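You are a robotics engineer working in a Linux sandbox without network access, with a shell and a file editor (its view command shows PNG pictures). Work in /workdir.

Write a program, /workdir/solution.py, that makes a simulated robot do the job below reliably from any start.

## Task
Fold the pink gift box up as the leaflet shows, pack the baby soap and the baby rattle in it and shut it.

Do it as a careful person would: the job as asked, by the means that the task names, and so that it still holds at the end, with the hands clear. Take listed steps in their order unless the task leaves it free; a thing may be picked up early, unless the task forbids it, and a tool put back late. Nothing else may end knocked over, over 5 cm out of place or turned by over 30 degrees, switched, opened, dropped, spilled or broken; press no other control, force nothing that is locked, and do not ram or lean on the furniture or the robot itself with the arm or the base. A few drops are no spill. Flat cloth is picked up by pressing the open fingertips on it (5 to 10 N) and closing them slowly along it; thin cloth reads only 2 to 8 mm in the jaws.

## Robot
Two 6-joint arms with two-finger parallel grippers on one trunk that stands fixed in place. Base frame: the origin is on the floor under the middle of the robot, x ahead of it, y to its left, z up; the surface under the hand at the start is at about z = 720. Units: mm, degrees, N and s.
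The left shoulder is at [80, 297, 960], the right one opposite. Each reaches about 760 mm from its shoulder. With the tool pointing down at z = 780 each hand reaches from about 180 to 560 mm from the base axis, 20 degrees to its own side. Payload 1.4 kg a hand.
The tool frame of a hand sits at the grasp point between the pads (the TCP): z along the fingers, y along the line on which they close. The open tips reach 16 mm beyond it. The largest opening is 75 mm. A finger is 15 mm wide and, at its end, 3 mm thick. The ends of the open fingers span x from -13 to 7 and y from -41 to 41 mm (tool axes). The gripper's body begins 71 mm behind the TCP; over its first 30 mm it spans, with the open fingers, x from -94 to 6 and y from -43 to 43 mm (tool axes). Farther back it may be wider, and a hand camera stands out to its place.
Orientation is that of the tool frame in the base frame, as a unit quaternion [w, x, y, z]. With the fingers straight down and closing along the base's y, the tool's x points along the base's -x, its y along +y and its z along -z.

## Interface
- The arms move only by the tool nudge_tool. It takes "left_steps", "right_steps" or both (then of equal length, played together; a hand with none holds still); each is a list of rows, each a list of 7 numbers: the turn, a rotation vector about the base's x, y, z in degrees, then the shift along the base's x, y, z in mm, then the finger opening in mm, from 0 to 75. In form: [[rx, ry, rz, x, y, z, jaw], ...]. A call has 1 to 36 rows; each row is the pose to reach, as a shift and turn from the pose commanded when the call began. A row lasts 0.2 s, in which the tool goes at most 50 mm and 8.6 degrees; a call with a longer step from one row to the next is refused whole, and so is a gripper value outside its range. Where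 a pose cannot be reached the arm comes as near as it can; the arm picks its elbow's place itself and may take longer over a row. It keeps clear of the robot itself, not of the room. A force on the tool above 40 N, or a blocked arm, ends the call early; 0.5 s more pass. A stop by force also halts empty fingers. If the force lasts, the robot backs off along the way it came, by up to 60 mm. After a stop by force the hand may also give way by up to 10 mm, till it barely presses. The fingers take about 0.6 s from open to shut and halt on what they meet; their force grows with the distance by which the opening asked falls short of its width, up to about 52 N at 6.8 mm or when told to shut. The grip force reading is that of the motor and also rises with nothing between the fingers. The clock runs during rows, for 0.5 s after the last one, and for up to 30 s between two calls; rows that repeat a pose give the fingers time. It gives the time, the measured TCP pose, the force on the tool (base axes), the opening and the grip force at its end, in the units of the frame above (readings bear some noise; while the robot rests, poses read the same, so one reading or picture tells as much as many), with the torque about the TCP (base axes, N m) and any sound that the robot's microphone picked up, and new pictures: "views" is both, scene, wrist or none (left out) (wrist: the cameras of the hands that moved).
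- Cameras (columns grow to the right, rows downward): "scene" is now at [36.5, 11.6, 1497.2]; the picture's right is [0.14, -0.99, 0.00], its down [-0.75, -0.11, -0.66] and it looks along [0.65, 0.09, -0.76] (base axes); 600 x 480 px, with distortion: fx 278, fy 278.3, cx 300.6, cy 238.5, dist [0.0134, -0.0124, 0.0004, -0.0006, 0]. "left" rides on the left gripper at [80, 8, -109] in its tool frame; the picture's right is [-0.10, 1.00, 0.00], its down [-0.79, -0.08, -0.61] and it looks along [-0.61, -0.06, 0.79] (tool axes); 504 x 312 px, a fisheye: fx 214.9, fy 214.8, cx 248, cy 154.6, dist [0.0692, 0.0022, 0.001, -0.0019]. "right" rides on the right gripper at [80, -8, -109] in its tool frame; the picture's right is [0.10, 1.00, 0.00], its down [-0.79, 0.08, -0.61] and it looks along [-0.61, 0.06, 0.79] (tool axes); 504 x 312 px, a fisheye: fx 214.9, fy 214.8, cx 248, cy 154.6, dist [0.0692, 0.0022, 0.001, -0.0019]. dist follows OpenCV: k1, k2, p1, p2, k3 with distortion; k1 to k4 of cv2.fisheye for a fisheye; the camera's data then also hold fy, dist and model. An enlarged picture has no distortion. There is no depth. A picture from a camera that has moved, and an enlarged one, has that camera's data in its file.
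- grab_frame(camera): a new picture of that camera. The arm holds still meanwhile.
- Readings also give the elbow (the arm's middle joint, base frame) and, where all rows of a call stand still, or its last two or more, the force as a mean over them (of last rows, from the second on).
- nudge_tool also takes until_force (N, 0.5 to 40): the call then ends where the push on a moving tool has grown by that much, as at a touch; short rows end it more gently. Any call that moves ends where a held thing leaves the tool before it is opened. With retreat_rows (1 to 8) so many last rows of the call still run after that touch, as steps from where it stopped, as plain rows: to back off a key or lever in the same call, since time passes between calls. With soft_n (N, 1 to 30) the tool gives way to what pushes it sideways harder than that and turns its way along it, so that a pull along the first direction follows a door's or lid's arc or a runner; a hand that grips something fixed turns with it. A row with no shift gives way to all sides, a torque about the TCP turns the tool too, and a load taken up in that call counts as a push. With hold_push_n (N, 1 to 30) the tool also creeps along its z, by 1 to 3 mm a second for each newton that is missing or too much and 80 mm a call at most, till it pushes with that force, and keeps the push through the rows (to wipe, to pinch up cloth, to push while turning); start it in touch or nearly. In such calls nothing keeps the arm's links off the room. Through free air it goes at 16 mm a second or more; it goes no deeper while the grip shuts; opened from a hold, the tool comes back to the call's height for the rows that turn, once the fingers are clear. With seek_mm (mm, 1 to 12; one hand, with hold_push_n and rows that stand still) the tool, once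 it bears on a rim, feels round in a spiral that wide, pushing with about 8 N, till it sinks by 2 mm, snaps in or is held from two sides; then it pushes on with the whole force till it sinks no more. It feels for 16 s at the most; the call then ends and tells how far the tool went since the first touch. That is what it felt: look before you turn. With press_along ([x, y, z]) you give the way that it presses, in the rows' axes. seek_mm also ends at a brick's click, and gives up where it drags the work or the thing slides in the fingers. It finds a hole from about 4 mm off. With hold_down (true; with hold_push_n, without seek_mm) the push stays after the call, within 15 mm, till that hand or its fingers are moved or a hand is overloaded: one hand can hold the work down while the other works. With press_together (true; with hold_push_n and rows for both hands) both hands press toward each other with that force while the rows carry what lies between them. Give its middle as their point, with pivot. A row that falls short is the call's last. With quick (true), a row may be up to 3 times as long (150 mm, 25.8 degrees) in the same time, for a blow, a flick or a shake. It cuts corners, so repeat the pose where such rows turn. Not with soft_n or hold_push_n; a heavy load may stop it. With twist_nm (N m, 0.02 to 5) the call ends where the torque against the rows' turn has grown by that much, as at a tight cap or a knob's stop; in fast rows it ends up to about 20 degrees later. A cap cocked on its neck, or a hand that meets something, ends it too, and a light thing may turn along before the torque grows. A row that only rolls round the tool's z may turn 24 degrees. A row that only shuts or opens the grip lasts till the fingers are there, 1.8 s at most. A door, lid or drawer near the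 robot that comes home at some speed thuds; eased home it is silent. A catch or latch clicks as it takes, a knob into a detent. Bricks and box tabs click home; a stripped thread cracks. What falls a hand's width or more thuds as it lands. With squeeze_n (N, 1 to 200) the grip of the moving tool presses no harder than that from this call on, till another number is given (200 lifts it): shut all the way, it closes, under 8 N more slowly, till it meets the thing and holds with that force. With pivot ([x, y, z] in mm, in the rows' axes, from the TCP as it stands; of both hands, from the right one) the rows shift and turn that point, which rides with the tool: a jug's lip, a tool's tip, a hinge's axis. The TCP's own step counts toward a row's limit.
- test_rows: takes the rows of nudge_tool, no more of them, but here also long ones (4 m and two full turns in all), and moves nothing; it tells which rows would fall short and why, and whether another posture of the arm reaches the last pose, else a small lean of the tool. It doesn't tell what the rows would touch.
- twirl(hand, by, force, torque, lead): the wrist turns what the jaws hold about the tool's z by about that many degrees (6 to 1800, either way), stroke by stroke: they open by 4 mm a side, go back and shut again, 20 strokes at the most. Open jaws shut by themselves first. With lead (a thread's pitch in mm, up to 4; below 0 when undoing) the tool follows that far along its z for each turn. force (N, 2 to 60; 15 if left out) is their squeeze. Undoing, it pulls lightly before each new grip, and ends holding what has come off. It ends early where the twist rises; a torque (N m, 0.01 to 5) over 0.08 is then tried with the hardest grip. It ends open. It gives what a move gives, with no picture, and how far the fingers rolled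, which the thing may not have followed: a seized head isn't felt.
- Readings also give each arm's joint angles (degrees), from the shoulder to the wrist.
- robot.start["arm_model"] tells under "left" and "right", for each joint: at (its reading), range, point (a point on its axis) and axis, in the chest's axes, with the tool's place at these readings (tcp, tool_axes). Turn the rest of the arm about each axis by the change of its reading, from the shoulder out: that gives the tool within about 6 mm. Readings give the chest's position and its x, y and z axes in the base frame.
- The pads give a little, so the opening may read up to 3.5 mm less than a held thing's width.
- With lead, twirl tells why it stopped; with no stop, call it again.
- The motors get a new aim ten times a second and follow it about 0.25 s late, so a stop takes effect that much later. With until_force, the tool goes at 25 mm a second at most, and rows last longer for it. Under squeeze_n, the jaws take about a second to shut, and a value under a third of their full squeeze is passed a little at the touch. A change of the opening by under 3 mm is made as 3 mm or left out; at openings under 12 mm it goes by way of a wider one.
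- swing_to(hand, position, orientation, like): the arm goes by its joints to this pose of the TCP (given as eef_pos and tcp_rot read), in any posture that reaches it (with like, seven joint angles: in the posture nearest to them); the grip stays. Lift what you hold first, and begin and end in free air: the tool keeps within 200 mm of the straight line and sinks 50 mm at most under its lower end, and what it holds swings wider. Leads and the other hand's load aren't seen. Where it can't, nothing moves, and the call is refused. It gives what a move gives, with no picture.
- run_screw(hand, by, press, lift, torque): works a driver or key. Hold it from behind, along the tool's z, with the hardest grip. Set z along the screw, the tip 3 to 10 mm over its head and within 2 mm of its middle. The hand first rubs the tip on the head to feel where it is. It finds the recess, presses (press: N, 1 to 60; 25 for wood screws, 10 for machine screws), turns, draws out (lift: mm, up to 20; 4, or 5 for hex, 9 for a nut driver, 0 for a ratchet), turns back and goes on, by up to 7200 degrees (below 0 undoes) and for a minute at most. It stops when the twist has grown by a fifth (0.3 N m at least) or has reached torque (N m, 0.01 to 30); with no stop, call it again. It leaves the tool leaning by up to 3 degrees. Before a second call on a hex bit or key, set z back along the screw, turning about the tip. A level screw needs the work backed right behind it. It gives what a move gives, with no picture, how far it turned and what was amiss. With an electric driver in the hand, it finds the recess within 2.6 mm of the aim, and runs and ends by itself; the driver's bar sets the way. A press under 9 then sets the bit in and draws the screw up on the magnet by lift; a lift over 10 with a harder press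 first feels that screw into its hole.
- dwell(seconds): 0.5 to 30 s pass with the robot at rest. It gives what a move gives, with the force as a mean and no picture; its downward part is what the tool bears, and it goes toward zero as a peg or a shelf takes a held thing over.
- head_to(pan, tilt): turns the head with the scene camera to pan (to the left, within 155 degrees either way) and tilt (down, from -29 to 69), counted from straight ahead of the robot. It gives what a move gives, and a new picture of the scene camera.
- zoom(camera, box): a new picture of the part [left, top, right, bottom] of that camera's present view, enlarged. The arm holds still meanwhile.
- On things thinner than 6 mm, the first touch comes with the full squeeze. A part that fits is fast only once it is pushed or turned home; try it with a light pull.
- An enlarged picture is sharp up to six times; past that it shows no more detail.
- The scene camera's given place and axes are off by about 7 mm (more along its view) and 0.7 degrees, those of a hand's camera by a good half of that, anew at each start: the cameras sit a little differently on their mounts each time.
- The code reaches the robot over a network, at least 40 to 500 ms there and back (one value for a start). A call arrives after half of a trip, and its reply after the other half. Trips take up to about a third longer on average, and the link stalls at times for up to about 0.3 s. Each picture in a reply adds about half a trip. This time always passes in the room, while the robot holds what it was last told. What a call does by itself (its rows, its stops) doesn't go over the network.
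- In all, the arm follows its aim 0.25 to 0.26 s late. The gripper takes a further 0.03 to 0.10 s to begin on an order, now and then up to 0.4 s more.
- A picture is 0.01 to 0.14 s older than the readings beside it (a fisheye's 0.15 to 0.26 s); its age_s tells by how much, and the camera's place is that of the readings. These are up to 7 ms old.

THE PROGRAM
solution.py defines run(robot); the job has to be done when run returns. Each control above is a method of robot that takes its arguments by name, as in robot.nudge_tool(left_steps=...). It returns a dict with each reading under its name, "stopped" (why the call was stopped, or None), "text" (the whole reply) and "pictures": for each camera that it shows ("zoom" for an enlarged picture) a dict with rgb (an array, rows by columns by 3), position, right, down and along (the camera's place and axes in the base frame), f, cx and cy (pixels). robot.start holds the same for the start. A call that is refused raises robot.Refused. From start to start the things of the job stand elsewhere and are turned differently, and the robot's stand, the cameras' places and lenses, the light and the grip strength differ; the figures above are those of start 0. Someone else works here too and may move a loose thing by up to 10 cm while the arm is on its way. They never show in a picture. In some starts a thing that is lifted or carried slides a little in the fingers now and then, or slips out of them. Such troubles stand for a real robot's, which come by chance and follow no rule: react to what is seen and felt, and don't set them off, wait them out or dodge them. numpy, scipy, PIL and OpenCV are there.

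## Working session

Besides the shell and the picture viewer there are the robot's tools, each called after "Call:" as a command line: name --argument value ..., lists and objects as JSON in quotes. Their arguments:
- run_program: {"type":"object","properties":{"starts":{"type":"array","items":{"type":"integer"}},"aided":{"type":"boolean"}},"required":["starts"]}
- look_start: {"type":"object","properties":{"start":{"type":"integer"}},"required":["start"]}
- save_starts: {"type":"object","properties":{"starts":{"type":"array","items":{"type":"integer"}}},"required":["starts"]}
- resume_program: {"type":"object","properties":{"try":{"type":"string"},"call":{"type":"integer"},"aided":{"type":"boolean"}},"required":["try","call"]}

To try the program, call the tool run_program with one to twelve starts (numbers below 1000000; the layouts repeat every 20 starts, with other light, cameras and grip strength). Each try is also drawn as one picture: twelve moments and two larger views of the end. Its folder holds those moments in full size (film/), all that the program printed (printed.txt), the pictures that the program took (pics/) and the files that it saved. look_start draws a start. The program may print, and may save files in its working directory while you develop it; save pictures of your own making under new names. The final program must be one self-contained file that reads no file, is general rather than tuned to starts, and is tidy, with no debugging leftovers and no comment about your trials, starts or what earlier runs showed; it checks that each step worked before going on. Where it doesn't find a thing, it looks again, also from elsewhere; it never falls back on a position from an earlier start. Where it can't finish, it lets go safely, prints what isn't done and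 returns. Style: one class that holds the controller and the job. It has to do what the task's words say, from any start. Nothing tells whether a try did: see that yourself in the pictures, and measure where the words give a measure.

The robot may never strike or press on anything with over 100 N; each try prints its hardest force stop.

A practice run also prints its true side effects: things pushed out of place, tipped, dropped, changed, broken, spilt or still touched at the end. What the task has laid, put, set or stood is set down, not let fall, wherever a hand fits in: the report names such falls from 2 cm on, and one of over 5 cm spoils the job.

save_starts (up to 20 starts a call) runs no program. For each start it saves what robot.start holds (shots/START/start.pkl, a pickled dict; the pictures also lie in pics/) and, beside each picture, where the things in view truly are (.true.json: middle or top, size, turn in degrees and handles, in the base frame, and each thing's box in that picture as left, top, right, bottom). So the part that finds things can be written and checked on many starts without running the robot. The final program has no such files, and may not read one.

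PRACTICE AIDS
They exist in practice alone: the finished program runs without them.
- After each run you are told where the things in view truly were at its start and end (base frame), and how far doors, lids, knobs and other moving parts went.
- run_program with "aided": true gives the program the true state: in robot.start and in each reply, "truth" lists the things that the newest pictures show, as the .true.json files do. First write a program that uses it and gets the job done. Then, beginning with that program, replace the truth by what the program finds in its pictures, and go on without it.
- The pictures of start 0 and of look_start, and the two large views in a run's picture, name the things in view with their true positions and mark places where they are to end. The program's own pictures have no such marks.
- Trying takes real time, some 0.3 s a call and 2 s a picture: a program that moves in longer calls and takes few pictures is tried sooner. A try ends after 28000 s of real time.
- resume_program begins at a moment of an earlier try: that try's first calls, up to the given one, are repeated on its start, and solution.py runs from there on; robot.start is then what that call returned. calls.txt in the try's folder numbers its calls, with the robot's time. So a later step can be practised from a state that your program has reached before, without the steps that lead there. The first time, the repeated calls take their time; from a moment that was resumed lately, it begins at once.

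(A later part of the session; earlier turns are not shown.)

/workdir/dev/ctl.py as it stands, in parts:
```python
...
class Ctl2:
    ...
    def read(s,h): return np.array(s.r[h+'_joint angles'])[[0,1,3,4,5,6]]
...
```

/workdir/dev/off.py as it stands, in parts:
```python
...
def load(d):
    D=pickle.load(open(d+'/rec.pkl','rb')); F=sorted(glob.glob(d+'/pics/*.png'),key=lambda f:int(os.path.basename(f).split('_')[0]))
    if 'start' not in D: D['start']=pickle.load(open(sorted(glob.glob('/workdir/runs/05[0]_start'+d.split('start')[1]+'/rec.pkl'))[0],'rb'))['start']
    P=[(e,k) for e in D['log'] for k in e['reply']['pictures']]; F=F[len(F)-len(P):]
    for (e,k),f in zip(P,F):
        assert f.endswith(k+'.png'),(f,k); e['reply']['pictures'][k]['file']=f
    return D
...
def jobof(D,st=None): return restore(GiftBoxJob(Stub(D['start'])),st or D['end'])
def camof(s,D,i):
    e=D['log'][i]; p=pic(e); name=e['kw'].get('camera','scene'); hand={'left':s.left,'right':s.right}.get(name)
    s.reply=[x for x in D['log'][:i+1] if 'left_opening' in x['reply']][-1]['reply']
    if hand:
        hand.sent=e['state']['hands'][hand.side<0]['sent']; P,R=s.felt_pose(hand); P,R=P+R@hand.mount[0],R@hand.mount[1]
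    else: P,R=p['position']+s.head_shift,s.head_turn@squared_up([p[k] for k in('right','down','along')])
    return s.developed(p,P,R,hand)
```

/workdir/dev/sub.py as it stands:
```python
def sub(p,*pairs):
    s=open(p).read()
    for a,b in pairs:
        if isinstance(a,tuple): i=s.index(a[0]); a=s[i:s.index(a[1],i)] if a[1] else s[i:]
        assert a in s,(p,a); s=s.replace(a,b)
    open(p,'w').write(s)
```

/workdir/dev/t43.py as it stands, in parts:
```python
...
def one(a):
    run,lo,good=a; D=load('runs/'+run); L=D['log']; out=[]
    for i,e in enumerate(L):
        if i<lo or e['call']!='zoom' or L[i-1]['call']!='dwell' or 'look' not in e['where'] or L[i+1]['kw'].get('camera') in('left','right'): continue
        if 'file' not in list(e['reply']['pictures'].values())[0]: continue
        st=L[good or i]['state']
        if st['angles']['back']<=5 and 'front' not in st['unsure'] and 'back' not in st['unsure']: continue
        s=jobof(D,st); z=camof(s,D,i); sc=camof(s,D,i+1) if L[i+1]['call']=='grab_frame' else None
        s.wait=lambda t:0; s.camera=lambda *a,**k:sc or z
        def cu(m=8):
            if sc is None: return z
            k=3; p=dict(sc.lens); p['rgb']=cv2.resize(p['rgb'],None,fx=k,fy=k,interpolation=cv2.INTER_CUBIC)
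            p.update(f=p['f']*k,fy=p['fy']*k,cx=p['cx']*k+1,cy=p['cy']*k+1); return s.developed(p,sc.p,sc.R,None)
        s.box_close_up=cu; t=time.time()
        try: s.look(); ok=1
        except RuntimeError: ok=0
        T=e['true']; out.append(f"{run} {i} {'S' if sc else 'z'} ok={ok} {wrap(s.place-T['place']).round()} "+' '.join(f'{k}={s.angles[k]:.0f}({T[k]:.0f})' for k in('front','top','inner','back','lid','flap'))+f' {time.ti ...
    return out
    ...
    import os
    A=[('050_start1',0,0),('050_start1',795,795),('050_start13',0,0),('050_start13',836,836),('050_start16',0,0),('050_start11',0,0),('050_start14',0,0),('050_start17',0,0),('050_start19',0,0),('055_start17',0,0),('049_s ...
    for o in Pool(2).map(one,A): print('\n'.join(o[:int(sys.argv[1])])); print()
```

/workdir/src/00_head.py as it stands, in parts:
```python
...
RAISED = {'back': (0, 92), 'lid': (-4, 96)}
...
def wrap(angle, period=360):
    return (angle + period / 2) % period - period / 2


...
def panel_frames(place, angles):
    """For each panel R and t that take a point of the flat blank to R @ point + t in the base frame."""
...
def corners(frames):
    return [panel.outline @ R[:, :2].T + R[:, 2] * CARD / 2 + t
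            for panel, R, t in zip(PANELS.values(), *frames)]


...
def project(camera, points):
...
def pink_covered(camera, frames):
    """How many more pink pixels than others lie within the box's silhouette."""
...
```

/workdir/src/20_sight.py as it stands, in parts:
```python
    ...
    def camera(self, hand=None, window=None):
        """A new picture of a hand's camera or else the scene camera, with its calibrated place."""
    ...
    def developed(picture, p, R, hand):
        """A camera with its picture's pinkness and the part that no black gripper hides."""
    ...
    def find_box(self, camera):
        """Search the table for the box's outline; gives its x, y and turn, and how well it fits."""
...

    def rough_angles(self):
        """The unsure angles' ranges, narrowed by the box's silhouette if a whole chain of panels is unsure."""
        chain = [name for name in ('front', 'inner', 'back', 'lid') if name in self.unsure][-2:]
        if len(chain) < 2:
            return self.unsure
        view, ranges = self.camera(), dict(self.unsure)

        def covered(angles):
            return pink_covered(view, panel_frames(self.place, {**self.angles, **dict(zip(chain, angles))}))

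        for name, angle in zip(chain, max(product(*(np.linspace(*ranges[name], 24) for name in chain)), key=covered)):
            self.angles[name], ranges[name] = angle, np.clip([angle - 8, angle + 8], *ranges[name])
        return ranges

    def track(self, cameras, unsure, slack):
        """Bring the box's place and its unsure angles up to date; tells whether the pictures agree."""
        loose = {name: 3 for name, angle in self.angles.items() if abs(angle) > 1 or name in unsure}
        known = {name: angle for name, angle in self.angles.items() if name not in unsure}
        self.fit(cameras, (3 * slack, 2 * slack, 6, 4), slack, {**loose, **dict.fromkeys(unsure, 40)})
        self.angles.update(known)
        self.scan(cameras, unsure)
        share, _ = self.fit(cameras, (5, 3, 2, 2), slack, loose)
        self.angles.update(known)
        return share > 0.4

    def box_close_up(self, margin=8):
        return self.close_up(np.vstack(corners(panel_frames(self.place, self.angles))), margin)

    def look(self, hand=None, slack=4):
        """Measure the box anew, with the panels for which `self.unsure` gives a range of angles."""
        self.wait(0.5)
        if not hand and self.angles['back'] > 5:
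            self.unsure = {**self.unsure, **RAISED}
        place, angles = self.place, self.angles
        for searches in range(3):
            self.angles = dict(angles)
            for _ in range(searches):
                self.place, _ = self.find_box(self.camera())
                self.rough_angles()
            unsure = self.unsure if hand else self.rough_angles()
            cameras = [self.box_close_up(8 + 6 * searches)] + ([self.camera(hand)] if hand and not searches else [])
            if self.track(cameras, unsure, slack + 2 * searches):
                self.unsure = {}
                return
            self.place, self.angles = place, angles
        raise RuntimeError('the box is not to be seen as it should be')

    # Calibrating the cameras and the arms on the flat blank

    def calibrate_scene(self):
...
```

```bash
cd /workdir && python3 - <<'E'
s=open('dev/t43.py').read()
s=s.replace("or L[i+1]['kw'].get('camera') in('left','right')","or i+1>=len(L) or L[i+1]['kw'].get('camera') in('left','right')")
s=s.replace(",('049_start4',0,0),('049_start9',0,0),('049_start13',0,0),('049_start19',0,0)","")
open('dev/t43.py','w').write(s)
E
time OMP_NUM_THREADS=1 python3 dev/t43.py 8; cat dev/rec.py
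```

```text
050_start1 558 z ok=1 [1. 1. 1.] front=87(90) top=11(81) inner=2(98) back=0(0) lid=0(-0) flap=0(0) 0.7s
050_start1 716 z ok=1 [1. 3. 1.] front=90(90) top=82(80) inner=98(99) back=40(44) lid=10(5) flap=63(62) 0.7s
050_start1 718 z ok=1 [1. 3. 1.] front=90(90) top=82(80) inner=98(99) back=41(44) lid=10(5) flap=63(62) 0.7s
050_start1 742 z ok=1 [1. 3. 1.] front=90(90) top=82(80) inner=98(99) back=41(44) lid=10(5) flap=63(62) 0.7s
050_start1 766 z ok=1 [1. 3. 1.] front=90(90) top=82(80) inner=98(99) back=41(44) lid=10(5) flap=63(62) 0.7s
050_start1 770 z ok=1 [1. 3. 1.] front=90(90) top=82(80) inner=98(99) back=41(44) lid=10(5) flap=63(62) 0.7s
050_start1 798 S ok=0 [0. 2. 1.] front=90(90) top=82(89) inner=98(90) back=89(82) lid=62(33) flap=59(62) 4.4s
050_start1 806 S ok=0 [  38.  -99. -154.] front=90(90) top=82(89) inner=98(90) back=89(49) lid=62(33) flap=59(62) 4.4s

050_start1 798 S ok=0 [0. 2. 1.] front=90(90) top=82(89) inner=98(90) back=89(82) lid=62(33) flap=59(62) 4.3s
050_start1 806 S ok=0 [0. 2. 1.] front=90(90) top=82(89) inner=98(90) back=89(49) lid=62(33) flap=59(62) 4.2s
050_start1 814 S ok=0 [0. 2. 1.] front=90(90) top=82(89) inner=98(90) back=89(49) lid=62(33) flap=59(62) 4.2s
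050_start1 822 S ok=0 [0. 2. 1.] front=90(90) top=82(89) inner=98(90) back=89(49) lid=62(33) flap=59(62) 3.9s

050_start13 584 z ok=1 [ 2. -1.  0.] front=89(90) top=54(79) inner=0(100) back=0(0) lid=0(-0) flap=-0(0) 0.7s
050_start13 755 z ok=1 [2. 0. 1.] front=90(90) top=82(77) inner=98(102) back=41(44) lid=4(1) flap=61(60) 0.6s
050_start13 757 z ok=1 [2. 0. 1.] front=90(90) top=82(77) inner=98(102) back=41(44) lid=5(1) flap=61(60) 0.7s
050_start13 781 z ok=1 [2. 0. 1.] front=90(90) top=82(77) inner=98(102) back=41(44) lid=5(1) flap=61(60) 0.7s
050_start13 806 z ok=1 [2. 0. 1.] front=90(90) top=82(77) inner=98(102) back=41(44) lid=4(1) flap=61(60) 0.7s
050_start13 830 z ok=1 [2. 0. 1.] front=90(90) top=82(77) inner=98(102) back=41(44) lid=5(1) flap=61(60) 0.7s
050_start13 839 S ok=0 [ -65. -124.   35.] front=90(90) top=82(77) inner=98(102) back=41(30) lid=5(-1) flap=61(61) 4.4s
050_start13 847 S ok=0 [ 3.  7. -2.] front=90(90) top=82(77) inner=98(102) back=41(30) lid=5(-1) flap=61(61) 4.3s

050_start13 839 S ok=0 [ -65. -124.   35.] front=90(90) top=82(77) inner=98(102) back=41(30) lid=5(-1) flap=61(61) 4.2s
050_start13 847 S ok=0 [ -65. -124.   35.] front=90(90) top=82(77) inner=98(102) back=41(30) lid=5(-1) flap=61(61) 4.2s
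050_start13 855 S ok=0 [ -65. -124.   35.] front=90(90) top=82(77) inner=98(102) back=41(30) lid=5(-1) flap=61(61) 4.0s
050_start13 863 S ok=0 [ -65. -124.   35.] front=90(90) top=82(77) inner=98(102) back=41(30) lid=5(-1) flap=61(61) 3.8s
050_start13 871 S ok=0 [ -65. -124.   35.] front=90(90) top=82(77) inner=98(102) back=41(30) lid=5(-1) flap=61(61) 3.9s

050_start16 645 z ok=1 [-1. -1.  0.] front=89(90) top=51(81) inner=7(98) back=0(0) lid=0(-0) flap=-0(0) 0.6s
050_start16 811 z ok=1 [-1. -0.  0.] front=90(90) top=82(82) inner=98(97) back=39(44) lid=13(1) flap=64(64) 0.6s
050_start16 813 z ok=1 [-1. -0.  0.] front=90(90) top=82(82) inner=98(97) back=41(44) lid=5(1) flap=64(64) 0.6s
050_start16 837 z ok=1 [-1. -0.  0.] front=90(90) top=82(82) inner=98(97) back=41(44) lid=5(1) flap=64(64) 0.6s
050_start16 861 z ok=1 [-2. -0.  0.] front=90(90) top=82(82) inner=98(97) back=41(44) lid=5(1) flap=64(64) 0.6s
050_start16 870 S ok=0 [  2. -23.  19.] front=90(90) top=82(82) inner=98(97) back=41(82) lid=5(1) flap=64(66) 4.0s
050_start16 881 S ok=0 [ -52. -154.   27.] front=90(90) top=82(82) inner=98(97) back=41(32) lid=5(-1) flap=64(79) 4.0s
050_start16 895 S ok=0 [-4. -1.  1.] front=90(90) top=82(82) inner=98(97) back=41(32) lid=5(-1) flap=64(79) 4.0s

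050_start11 526 z ok=1 [-1. -2. -1.] front=50(52) top=48(35) inner=7(72) back=0(0) lid=0(-0) flap=0(0) 0.6s
050_start11 591 z ok=1 [-0. -1. -0.] front=51(52) top=0(35) inner=0(72) back=0(0) lid=0(-0) flap=0(0) 0.6s
050_start11 656 z ok=1 [-0. -1. -1.] front=56(52) top=4(35) inner=18(72) back=0(0) lid=0(-0) flap=0(0) 0.6s

050_start14 592 z ok=1 [ 2. -1.  0.] front=90(90) top=26(70) inner=6(109) back=0(0) lid=0(-0) flap=0(0) 0.6s

050_start17 565 z ok=1 [ 0. -3.  0.] front=48(52) top=92(33) inner=11(74) back=0(0) lid=0(-0) flap=0(0) 0.6s
050_start17 652 z ok=1 [ 0. -3. -0.] front=49(52) top=89(33) inner=14(74) back=0(0) lid=0(-0) flap=0(0) 0.6s
050_start17 717 z ok=1 [ 1. -3. -0.] front=49(52) top=87(34) inner=17(74) back=0(0) lid=0(-0) flap=0(0) 0.6s
050_start17 782 z ok=1 [ 1. -2. -0.] front=49(52) top=83(34) inner=22(74) back=0(0) lid=0(-0) flap=0(0) 0.6s
050_start17 847 z ok=1 [ 0. -2.  0.] front=48(52) top=91(34) inner=13(74) back=0(0) lid=0(-0) flap=0(0) 0.6s

050_start19 587 z ok=1 [-1. -0.  0.] front=55(52) top=0(50) inner=11(65) back=0(0) lid=0(-0) flap=0(0) 0.6s

055_start17 64 S ok=0 [31.  6. 50.] front=90(52) top=82(46) inner=98(72) back=0(-0) lid=0(-0) flap=0(0) 4.1s



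import pickle, copy, traceback
np.set_printoptions(precision=1, suppress=True, linewidth=170)
TN={'inner wall':'inner','wall top':'top','front wall':'front','right front ear':'right front ear','left front ear':'left front ear','right side':'right side','left side':'left side','back wall':'back','right back ear':'right back ear','left back ear':'left back ear','lid':'lid','right lid wing':'right wing','left lid wing':'left wing','lid flap':'flap'}
class Rec:
    def __init__(s,robot): s._r=robot; s.start=robot.start; s.Refused=robot.Refused; s.log=[]; s.true={}; s.job=None; s.note(robot.start); s.n=0
    def note(s,r):
        for t in r.get('truth') or []:
            if t['name']=='pink gift box': s.true['place']=np.array([*t['centre'][:2],t['yaw']]); s.true['tilt']=t['tilt']
            elif t['name'][14:] in TN: s.true[TN[t['name'][14:]]]=t['now']
            elif t['name'].startswith('baby'): s.true[t['name'][5:]]=np.array([*t['centre'],t['yaw'],t['tilt']])
    def __getattr__(s,k):
        def f(**kw):
            before=s.job.state() if s.job else None
            r=getattr(s._r,k)(**kw); s.note(r); s.n+=1
            q={a:b for a,b in r.items() if a not in('pictures','truth')}
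            q['pictures']={a:{x:y for x,y in b.items() if x!='rgb'} for a,b in (r.get('pictures') or {}).items()}
            s.log.append(dict(call=k,kw=kw,reply=q,true=dict(s.true),state=before,where=[x.name for x in traceback.extract_stack()[:-1] if x.filename==__FILE__][2:]))
            odd=[l for l in r['text'].split('\n') if l.startswith(('heard','stopped','Stopped')) or 'out of reach' in l]
            if odd or r.get('stopped'): print('NOTE',s.n,r.get('time_s'),(r.get('stopped') or '')[:90],[o[:150] for o in odd])
            return r
        return f
__FILE__=Rec.note.__code__.co_filename
class Dev(GiftBoxJob):
    def state(s):
        d={k:v for k,v in vars(s).items() if k not in('robot','reply','hands','left','right','overview','things') and not callable(v)}
        d['hands']=[{k:v for k,v in vars(h).items() if k!='views'} for h in s.hands]
        d['places']=[t.place for t in s.things]
        if hasattr(s,'overview'): d['overview']=dict(p=s.overview.p,R=s.overview.R,lens={k:v for k,v in s.overview.lens.items() if k!='rgb'})
        return copy.deepcopy(d)
def run(robot):
    r=Rec(robot); s=Dev(r); r.job=s
    try: job(s,r)
    except BaseException as e: print('FAIL',r.n,repr(e),[f'{x.name}:{x.lineno}' for x in traceback.extract_tb(e.__traceback__)][1:])
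    finally: pickle.dump(dict(log=r.log,start={k:v for k,v in robot.start.items()},end=s.state(),views=[h.views for h in s.hands]),open('rec.pkl','wb'))
real	1m8.035s
user	2m1.408s
sys	0m1.324s
```

```bash
cd /workdir && cat > dev/t44.py <<'E'
import sys,time; sys.path.insert(0,'/workdir/dev')
from off import *
def draw(s,cam):
    im=np.ascontiguousarray(cam.lens['rgb']).copy()
    for pts in corners(panel_frames(s.place,s.angles)): cv2.polylines(im,[np.round(project(cam,pts)).astype(np.int32)],True,(0,0,255),1)
    return im
ims=[]
for run,i,g in (('050_start1',798,795),('050_start1',806,795),('050_start13',839,836),('050_start16',881,861),('055_start17',64,64)):
    D=load('runs/'+run); L=D['log']; s=jobof(D,L[g]['state']); sc=camof(s,D,i+1); T=L[i]['true']
    if s.angles['back']>5: s.unsure={**s.unsure,**RAISED}
    s.camera=lambda *a,**k:sc
    for _ in range(2):
        s.place,score=s.find_box(sc); un=s.rough_angles()
        print(run,i,wrap(s.place-T['place']).round(),round(score,2),{k:(round(s.angles[k]),round(T[k])) for k in un})
    k=3; p=dict(sc.lens); p['rgb']=cv2.resize(p['rgb'],None,fx=k,fy=k,interpolation=cv2.INTER_CUBIC)
    p.update(f=p['f']*k,fy=p['fy']*k,cx=p['cx']*k+1,cy=p['cy']*k+1); big=s.developed(p,sc.p,sc.R,None)
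    pl,an=s.place,dict(s.angles)
    for cam in (sc,big):
        s.place,s.angles=pl,dict(an); of=s.fit; sh=[]
        def f(*a,**k): v=of(*a,**k); sh.append(round(v[0],2)); return v
        s.fit=f; ok=s.track([cam],un,6); s.fit=of
        print('   ',ok,sh,wrap(s.place-T['place']).round(),{k:(round(s.angles[k]),round(T[k])) for k in un})
    im=draw(s,big); c=project(big,np.r_[T['place'][:2],750]).astype(int); ims.append(im[max(0,c[1]-250):c[1]+200,max(0,c[0]-250):c[0]+300])
cv2.imwrite('dev/o.png',np.vstack([np.hstack([cv2.resize(i,(550,450)) for i in (ims+ims)[k:k+3]]) for k in (0,3)])[...,::-1])
E
OMP_NUM_THREADS=1 python3 dev/t44.py
```

```text
050_start1 798 [  6. -75.   8.] 0.21 {'back': (92, 82), 'lid': (13, 33)}
050_start1 798 [  2. -71.  -1.] 0.35 {'back': (92, 82), 'lid': (13, 33)}
    False [np.float64(0.5), np.float64(0.32)] [ -2. -64.  -1.] {'back': (92, 82), 'lid': (4, 33)}
    False [np.float64(0.17), np.float64(0.11)] [ -9. -64.   1.] {'back': (92, 82), 'lid': (5, 33)}
050_start1 806 [  6. -75.   8.] 0.21 {'back': (92, 49), 'lid': (9, 33)}
050_start1 806 [  2. -67.   2.] 0.36 {'back': (92, 49), 'lid': (9, 33)}
    False [np.float64(0.49), np.float64(0.33)] [ -2. -64.  -1.] {'back': (93, 49), 'lid': (4, 33)}
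    False [np.float64(0.15), np.float64(0.11)] [ -9. -64.   1.] {'back': (92, 49), 'lid': (5, 33)}
050_start13 839 [ 3.  7. -2.] 0.22 {'back': (28, 30), 'lid': (0, -1)}
050_start13 839 [ 7. -1. -2.] 0.32 {'back': (28, 30), 'lid': (0, -1)}
    True [np.float64(0.61), np.float64(0.62)] [ 1. -1.  0.] {'back': (28, 30), 'lid': (3, -1)}
    False [np.float64(0.14), np.float64(0.16)] [ 1. -1.  0.] {'back': (29, 30), 'lid': (2, -1)}
050_start16 881 [ 1. 14. -3.] 0.22 {'back': (32, 32), 'lid': (-4, -1)}
050_start16 881 [1. 2. 0.] 0.32 {'back': (20, 32), 'lid': (13, -1)}
    True [np.float64(0.47), np.float64(0.47)] [-3. -2. -1.] {'back': (29, 32), 'lid': (16, -1)}
    False [np.float64(0.14), np.float64(0.15)] [ 0. -0.  0.] {'back': (28, 32), 'lid': (3, -1)}
055_start17 64 [30. 24. 10.] 0.5 {'front': (92, 52), 'top': (82, 46), 'inner': (0, 72)}
055_start17 64 [30. 24. 10.] 0.54 {'front': (92, 52), 'top': (82, 46), 'inner': (0, 72)}
    False [np.float64(0.33), np.float64(0.4)] [21. 19.  1.] {'front': (90, 52), 'top': (62, 46), 'inner': (9, 72)}
    False [np.float64(0.23), np.float64(0.19)] [27. 21.  1.] {'front': (95, 52), 'top': (95, 46), 'inner': (-1, 72)}
```

View /workdir/dev/o.png

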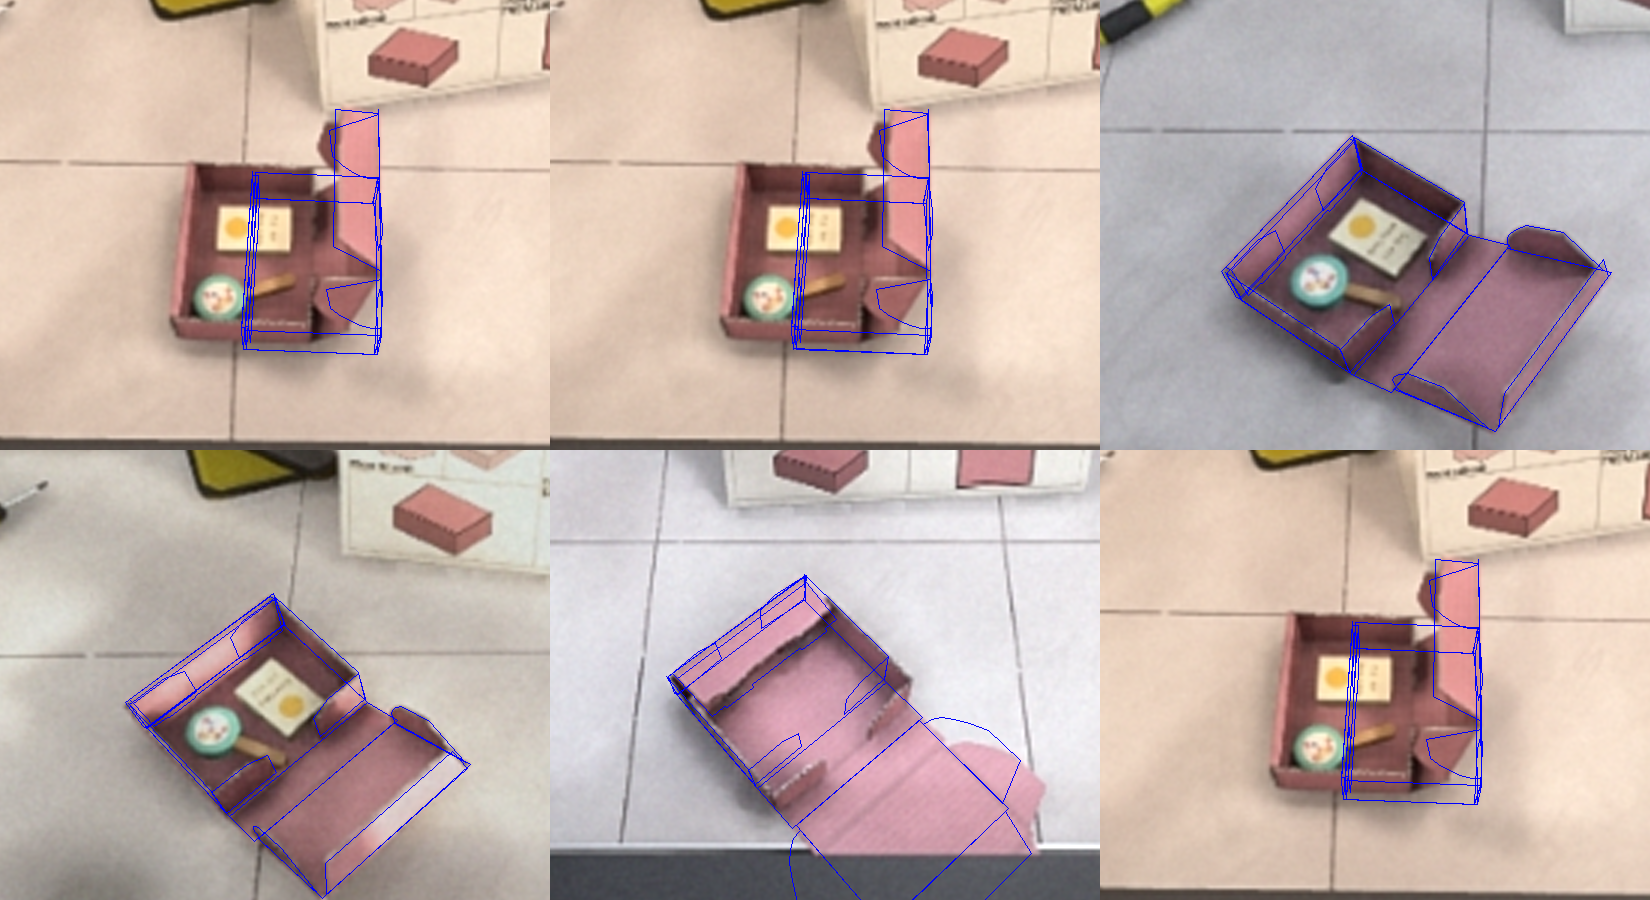

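```bash
cd /workdir && cat dev/sub.py && cat > dev/ed1.py <<'E'
import sys; sys.path.insert(0,'/workdir/dev')
from sub import sub
sub('/workdir/src/20_sight.py',
(('    def rough_angles(self):','    def track(self'),'''    def rough_angles(self):
        """The unsure angles' ranges; those of the back wall and the lid are narrowed by the box's silhouette."""
        if 'back' not in self.unsure:
            return self.unsure
        view, ranges = self.camera(), dict(self.unsure)

        def covered(angles):
            return pink_covered(view, panel_frames(self.place, {**self.angles, **dict(zip(RAISED, angles))}))

        for name, angle in zip(RAISED, max(product(*(np.linspace(*ranges[name], 24) for name in RAISED)), key=covered)):
            self.angles[name], ranges[name] = angle, np.clip([angle - 8, angle + 8], *ranges[name])
        return ranges

'''),
(('        place, angles = self.place, self.angles\n        for searches','    # Calibrating the cameras'),'''        place, angles = self.place, self.angles
        midway = {name: np.mean(limits) for name, limits in self.unsure.items()}
        for searches, guess in ((0, {}), (2, midway), (2, {})):
            self.angles = {**angles, **guess}
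            for _ in range(searches):
                self.rough_angles()
                self.place, _ = self.find_box(self.camera())
            unsure = self.unsure if hand else self.rough_angles()
            cameras = [self.box_close_up(8 + 6 * searches)] + ([self.camera(hand)] if hand and not searches else [])
            if self.track(cameras, unsure, slack + 2 * searches):
                self.unsure = {}
                return
            self.place, self.angles = place, angles
        raise RuntimeError('the box is not to be seen as it should be')

'''))
E
python3 dev/ed1.py && python3 - <<'E'
s=open('/workdir/dev/t43.py').read()
s=s.replace("            k=3; p=dict(sc.lens)","            return sc\n            k=3; p=dict(sc.lens)")
open('/workdir/dev/t43.py','w').write(s)
E
time OMP_NUM_THREADS=1 python3 dev/t43.py 12 | grep -v ' z ok=1.*back=4[01](44)'
```

```text
def sub(p,*pairs):
    s=open(p).read()
    for a,b in pairs:
        if isinstance(a,tuple): i=s.index(a[0]); a=s[i:s.index(a[1],i)] if a[1] else s[i:]
        assert a in s,(p,a); s=s.replace(a,b)
    open(p,'w').write(s)
050_start1 558 z ok=1 [1. 1. 1.] front=90(90) top=37(81) inner=57(98) back=0(0) lid=0(-0) flap=0(0) 0.1s
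050_start1 798 S ok=1 [3. 4. 1.] front=90(90) top=82(89) inner=98(90) back=43(82) lid=40(33) flap=59(62) 0.5s
050_start1 806 S ok=0 [  38.  -99. -154.] front=90(90) top=82(89) inner=98(90) back=89(49) lid=62(33) flap=59(62) 4.3s
050_start1 814 S ok=0 [ 30. -91. -31.] front=90(90) top=82(89) inner=98(90) back=89(49) lid=62(33) flap=59(62) 4.3s
050_start1 822 S ok=0 [  14.  -63. -166.] front=90(90) top=82(89) inner=98(90) back=89(49) lid=62(33) flap=59(62) 4.2s

050_start1 798 S ok=1 [3. 4. 1.] front=90(90) top=82(89) inner=98(90) back=43(82) lid=40(33) flap=59(62) 0.5s
050_start1 806 S ok=1 [2. 4. 1.] front=90(90) top=82(89) inner=98(90) back=43(49) lid=40(33) flap=59(62) 0.5s
050_start1 814 S ok=1 [3. 4. 1.] front=90(90) top=82(89) inner=98(90) back=43(49) lid=40(33) flap=59(62) 0.5s
050_start1 822 S ok=1 [2. 4. 1.] front=90(90) top=82(89) inner=98(90) back=43(49) lid=40(33) flap=59(62) 0.5s

050_start13 584 z ok=1 [ 2. -1.  0.] front=90(90) top=24(79) inner=90(100) back=0(0) lid=0(-0) flap=-0(0) 0.1s
050_start13 839 S ok=0 [ -65. -124.   35.] front=90(90) top=82(77) inner=98(102) back=41(30) lid=5(-1) flap=61(61) 4.4s
050_start13 847 S ok=1 [ 1. -1.  0.] front=90(90) top=82(77) inner=98(102) back=28(30) lid=3(-1) flap=61(61) 0.5s
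050_start13 855 S ok=0 [   3. -145.  -71.] front=90(90) top=82(77) inner=98(102) back=41(30) lid=5(-1) flap=61(61) 4.3s
050_start13 863 S ok=0 [  -1. -141.  -80.] front=90(90) top=82(77) inner=98(102) back=41(30) lid=5(-1) flap=61(61) 4.2s
050_start13 871 S ok=0 [   3. -141.  -77.] front=90(90) top=82(77) inner=98(102) back=41(30) lid=5(-1) flap=61(61) 4.1s

050_start13 839 S ok=0 [ -65. -124.   35.] front=90(90) top=82(77) inner=98(102) back=41(30) lid=5(-1) flap=61(61) 4.1s
050_start13 847 S ok=0 [ -65. -124.   35.] front=90(90) top=82(77) inner=98(102) back=41(30) lid=5(-1) flap=61(61) 4.1s
050_start13 855 S ok=0 [ -65. -124.   35.] front=90(90) top=82(77) inner=98(102) back=41(30) lid=5(-1) flap=61(61) 4.0s
050_start13 863 S ok=0 [ -65. -124.   35.] front=90(90) top=82(77) inner=98(102) back=41(30) lid=5(-1) flap=61(61) 4.0s
050_start13 871 S ok=0 [ -65. -124.   35.] front=90(90) top=82(77) inner=98(102) back=41(30) lid=5(-1) flap=61(61) 4.0s

050_start16 645 z ok=1 [-1. -1.  0.] front=90(90) top=22(81) inner=73(98) back=0(0) lid=0(-0) flap=-0(0) 0.1s
050_start16 811 z ok=1 [-1. -0.  0.] front=90(90) top=82(82) inner=98(97) back=39(44) lid=13(1) flap=64(64) 0.6s
050_start16 870 S ok=1 [1. 3. 1.] front=90(90) top=82(82) inner=98(97) back=17(82) lid=43(1) flap=64(66) 2.3s
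050_start16 881 S ok=0 [ -52. -154.   27.] front=90(90) top=82(82) inner=98(97) back=41(32) lid=5(-1) flap=64(79) 4.1s
050_start16 895 S ok=1 [-3. -2. -1.] front=90(90) top=82(82) inner=98(97) back=24(32) lid=23(-1) flap=64(79) 0.5s
050_start16 906 S ok=1 [-3. -1. -1.] front=90(90) top=82(82) inner=98(97) back=24(32) lid=23(-1) flap=64(79) 0.5s
050_start16 917 S ok=1 [-3. -2. -1.] front=90(90) top=82(82) inner=98(97) back=24(32) lid=23(-1) flap=64(79) 0.5s
050_start16 928 S ok=1 [-3. -2. -1.] front=90(90) top=82(82) inner=98(97) back=25(32) lid=21(-1) flap=64(79) 0.5s

050_start11 526 z ok=1 [-1. -2. -1.] front=56(52) top=-1(35) inner=106(72) back=0(0) lid=0(-0) flap=0(0) 0.1s
050_start11 591 z ok=1 [-0. -1. -0.] front=55(52) top=0(35) inner=106(72) back=0(0) lid=0(-0) flap=0(0) 0.1s
050_start11 656 z ok=1 [-0. -1. -1.] front=95(52) top=97(35) inner=81(72) back=0(0) lid=0(-0) flap=0(0) 0.1s

050_start14 592 z ok=1 [ 2. -1.  1.] front=90(90) top=36(70) inner=76(109) back=0(0) lid=0(-0) flap=0(0) 0.1s

050_start17 565 z ok=1 [ 0. -3.  0.] front=51(52) top=30(33) inner=79(74) back=0(0) lid=0(-0) flap=0(0) 0.1s
050_start17 652 z ok=1 [ 0. -3. -0.] front=51(52) top=31(33) inner=78(74) back=0(0) lid=0(-0) flap=0(0) 0.1s
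050_start17 717 z ok=1 [ 1. -3. -0.] front=56(52) top=-1(34) inner=107(74) back=0(0) lid=0(-0) flap=0(0) 0.1s
050_start17 782 z ok=1 [ 1. -2. -0.] front=48(52) top=54(34) inner=59(74) back=0(0) lid=0(-0) flap=0(0) 0.1s
050_start17 847 z ok=1 [ 0. -2.  0.] front=89(52) top=11(34) inner=17(74) back=0(0) lid=0(-0) flap=0(0) 0.1s

050_start19 587 z ok=1 [-1. -0.  0.] front=92(52) top=97(50) inner=79(65) back=0(0) lid=0(-0) flap=0(0) 0.1s

055_start17 64 S ok=1 [ 1. -1.  1.] front=62(52) top=-3(46) inner=110(72) back=0(-0) lid=0(-0) flap=0(0) 1.0s

real	0m41.935s
user	1m14.545s
sys	0m0.191s
```

```bash
cd /workdir && cat > dev/ed1.py <<'E'
import sys; sys.path.insert(0,'/workdir/dev')
from sub import sub
sub('/workdir/src/20_sight.py',
(('    def rough_angles(self):','    def track(self'),'''    def rough_angles(self):
        """The unsure angles' ranges, narrowed by the box's silhouette if a whole chain of panels is unsure."""
        chain = [name for name in ('front', 'top', 'back', 'lid') if name in self.unsure][-2:]
        if len(chain) < 2:
            return self.unsure
        view, ranges = self.camera(), dict(self.unsure)

        def covered(angles):
            return pink_covered(view, panel_frames(self.place, {**self.angles, **dict(zip(chain, angles))}))

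        for name, angle in zip(chain, max(product(*(np.linspace(*ranges[name], 24) for name in chain)), key=covered)):
            self.angles[name], ranges[name] = angle, np.clip([angle - 8, angle + 8], *ranges[name])
        return ranges

'''),
('''((0, {}), (2, midway), (2, {})):''','''((0, {}), (2, {}), (2, midway)):'''),
('''                self.rough_angles()
                self.place, _ = self.find_box(self.camera())
''','''                self.place, _ = self.find_box(self.camera())
                self.rough_angles()
'''))
E
python3 dev/ed1.py; time OMP_NUM_THREADS=1 python3 dev/t43.py 12 | grep -v ' z ok=1.*back=4[01](44)'
```

```text
050_start1 558 z ok=1 [1. 1. 1.] front=91(90) top=0(81) inner=10(98) back=0(0) lid=0(-0) flap=0(0) 0.6s
050_start1 798 S ok=1 [3. 4. 1.] front=90(90) top=82(89) inner=98(90) back=43(82) lid=40(33) flap=59(62) 0.5s
050_start1 806 S ok=0 [  38.  -99. -154.] front=90(90) top=82(89) inner=98(90) back=89(49) lid=62(33) flap=59(62) 4.0s
050_start1 814 S ok=1 [2. 3. 1.] front=90(90) top=82(89) inner=98(90) back=45(49) lid=38(33) flap=59(62) 4.2s
050_start1 822 S ok=0 [  14.  -63. -166.] front=90(90) top=82(89) inner=98(90) back=89(49) lid=62(33) flap=59(62) 4.1s

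050_start1 798 S ok=1 [3. 4. 1.] front=90(90) top=82(89) inner=98(90) back=43(82) lid=40(33) flap=59(62) 0.5s
050_start1 806 S ok=1 [2. 4. 1.] front=90(90) top=82(89) inner=98(90) back=43(49) lid=40(33) flap=59(62) 0.6s
050_start1 814 S ok=1 [3. 4. 1.] front=90(90) top=82(89) inner=98(90) back=43(49) lid=40(33) flap=59(62) 0.5s
050_start1 822 S ok=1 [2. 4. 1.] front=90(90) top=82(89) inner=98(90) back=43(49) lid=40(33) flap=59(62) 0.5s

050_start13 584 z ok=1 [ 2. -1.  0.] front=90(90) top=7(79) inner=16(100) back=0(0) lid=0(-0) flap=-0(0) 0.6s
050_start13 839 S ok=1 [ 1. -1.  0.] front=90(90) top=82(77) inner=98(102) back=28(30) lid=3(-1) flap=61(61) 2.2s
050_start13 847 S ok=1 [ 1. -1.  0.] front=90(90) top=82(77) inner=98(102) back=28(30) lid=3(-1) flap=61(61) 0.5s
050_start13 855 S ok=0 [   3. -145.  -71.] front=90(90) top=82(77) inner=98(102) back=41(30) lid=5(-1) flap=61(61) 4.1s
050_start13 863 S ok=0 [  -1. -141.  -80.] front=90(90) top=82(77) inner=98(102) back=41(30) lid=5(-1) flap=61(61) 4.1s
050_start13 871 S ok=0 [   3. -141.  -77.] front=90(90) top=82(77) inner=98(102) back=41(30) lid=5(-1) flap=61(61) 4.2s

050_start13 839 S ok=1 [ 1. -1.  0.] front=90(90) top=82(77) inner=98(102) back=28(30) lid=3(-1) flap=61(61) 2.4s
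050_start13 847 S ok=1 [ 1. -1.  0.] front=90(90) top=82(77) inner=98(102) back=28(30) lid=3(-1) flap=61(61) 2.3s
050_start13 855 S ok=1 [ 1. -1.  0.] front=90(90) top=82(77) inner=98(102) back=28(30) lid=4(-1) flap=61(61) 2.4s
050_start13 863 S ok=1 [ 1. -1.  0.] front=90(90) top=82(77) inner=98(102) back=28(30) lid=4(-1) flap=61(61) 2.3s
050_start13 871 S ok=1 [ 1. -1.  0.] front=90(90) top=82(77) inner=98(102) back=29(30) lid=2(-1) flap=61(61) 2.3s

050_start16 645 z ok=1 [-1. -1.  0.] front=90(90) top=12(81) inner=4(98) back=0(0) lid=0(-0) flap=-0(0) 0.6s
050_start16 811 z ok=1 [-1. -0.  0.] front=90(90) top=82(82) inner=98(97) back=39(44) lid=13(1) flap=64(64) 0.6s
050_start16 870 S ok=1 [1. 3. 0.] front=90(90) top=82(82) inner=98(97) back=33(82) lid=23(1) flap=64(66) 2.3s
050_start16 881 S ok=1 [-3. -2. -1.] front=90(90) top=82(82) inner=98(97) back=29(32) lid=16(-1) flap=64(79) 2.3s
050_start16 895 S ok=1 [-3. -2. -1.] front=90(90) top=82(82) inner=98(97) back=24(32) lid=23(-1) flap=64(79) 0.5s
050_start16 906 S ok=1 [-3. -1. -1.] front=90(90) top=82(82) inner=98(97) back=24(32) lid=23(-1) flap=64(79) 0.5s
050_start16 917 S ok=1 [-3. -2. -1.] front=90(90) top=82(82) inner=98(97) back=24(32) lid=23(-1) flap=64(79) 0.5s
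050_start16 928 S ok=1 [-3. -2. -1.] front=90(90) top=82(82) inner=98(97) back=25(32) lid=21(-1) flap=64(79) 0.5s

050_start11 526 z ok=1 [-1. -2. -1.] front=56(52) top=-2(35) inner=107(72) back=0(0) lid=0(-0) flap=0(0) 0.6s
050_start11 591 z ok=1 [-0. -1. -0.] front=56(52) top=1(35) inner=105(72) back=0(0) lid=0(-0) flap=0(0) 0.6s
050_start11 656 z ok=1 [-0. -1. -1.] front=49(52) top=0(35) inner=0(72) back=0(0) lid=0(-0) flap=0(0) 0.6s

050_start14 592 z ok=1 [ 2. -1.  0.] front=90(90) top=14(70) inner=8(109) back=0(0) lid=0(-0) flap=0(0) 0.6s

050_start17 565 z ok=1 [ 0. -3.  0.] front=55(52) top=-2(33) inner=109(74) back=0(0) lid=0(-0) flap=0(0) 0.6s
050_start17 652 z ok=1 [ 0. -3. -0.] front=54(52) top=-1(33) inner=110(74) back=0(0) lid=0(-0) flap=0(0) 0.6s
050_start17 717 z ok=1 [ 1. -3. -0.] front=56(52) top=-3(34) inner=108(74) back=0(0) lid=0(-0) flap=0(0) 0.6s
050_start17 782 z ok=1 [ 1. -2. -0.] front=56(52) top=-1(34) inner=106(74) back=0(0) lid=0(-0) flap=0(0) 0.6s
050_start17 847 z ok=1 [ 0. -2.  0.] front=49(52) top=0(34) inner=0(74) back=0(0) lid=0(-0) flap=0(0) 0.6s

050_start19 587 z ok=1 [-1. -0.  0.] front=57(52) top=1(50) inner=112(65) back=0(0) lid=0(-0) flap=0(0) 0.6s

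055_start17 64 S ok=1 [ 0. -2.  1.] front=52(52) top=45(46) inner=73(72) back=0(-0) lid=0(-0) flap=0(0) 4.1s

real	0m36.467s
user	1m10.870s
sys	0m0.207s
```

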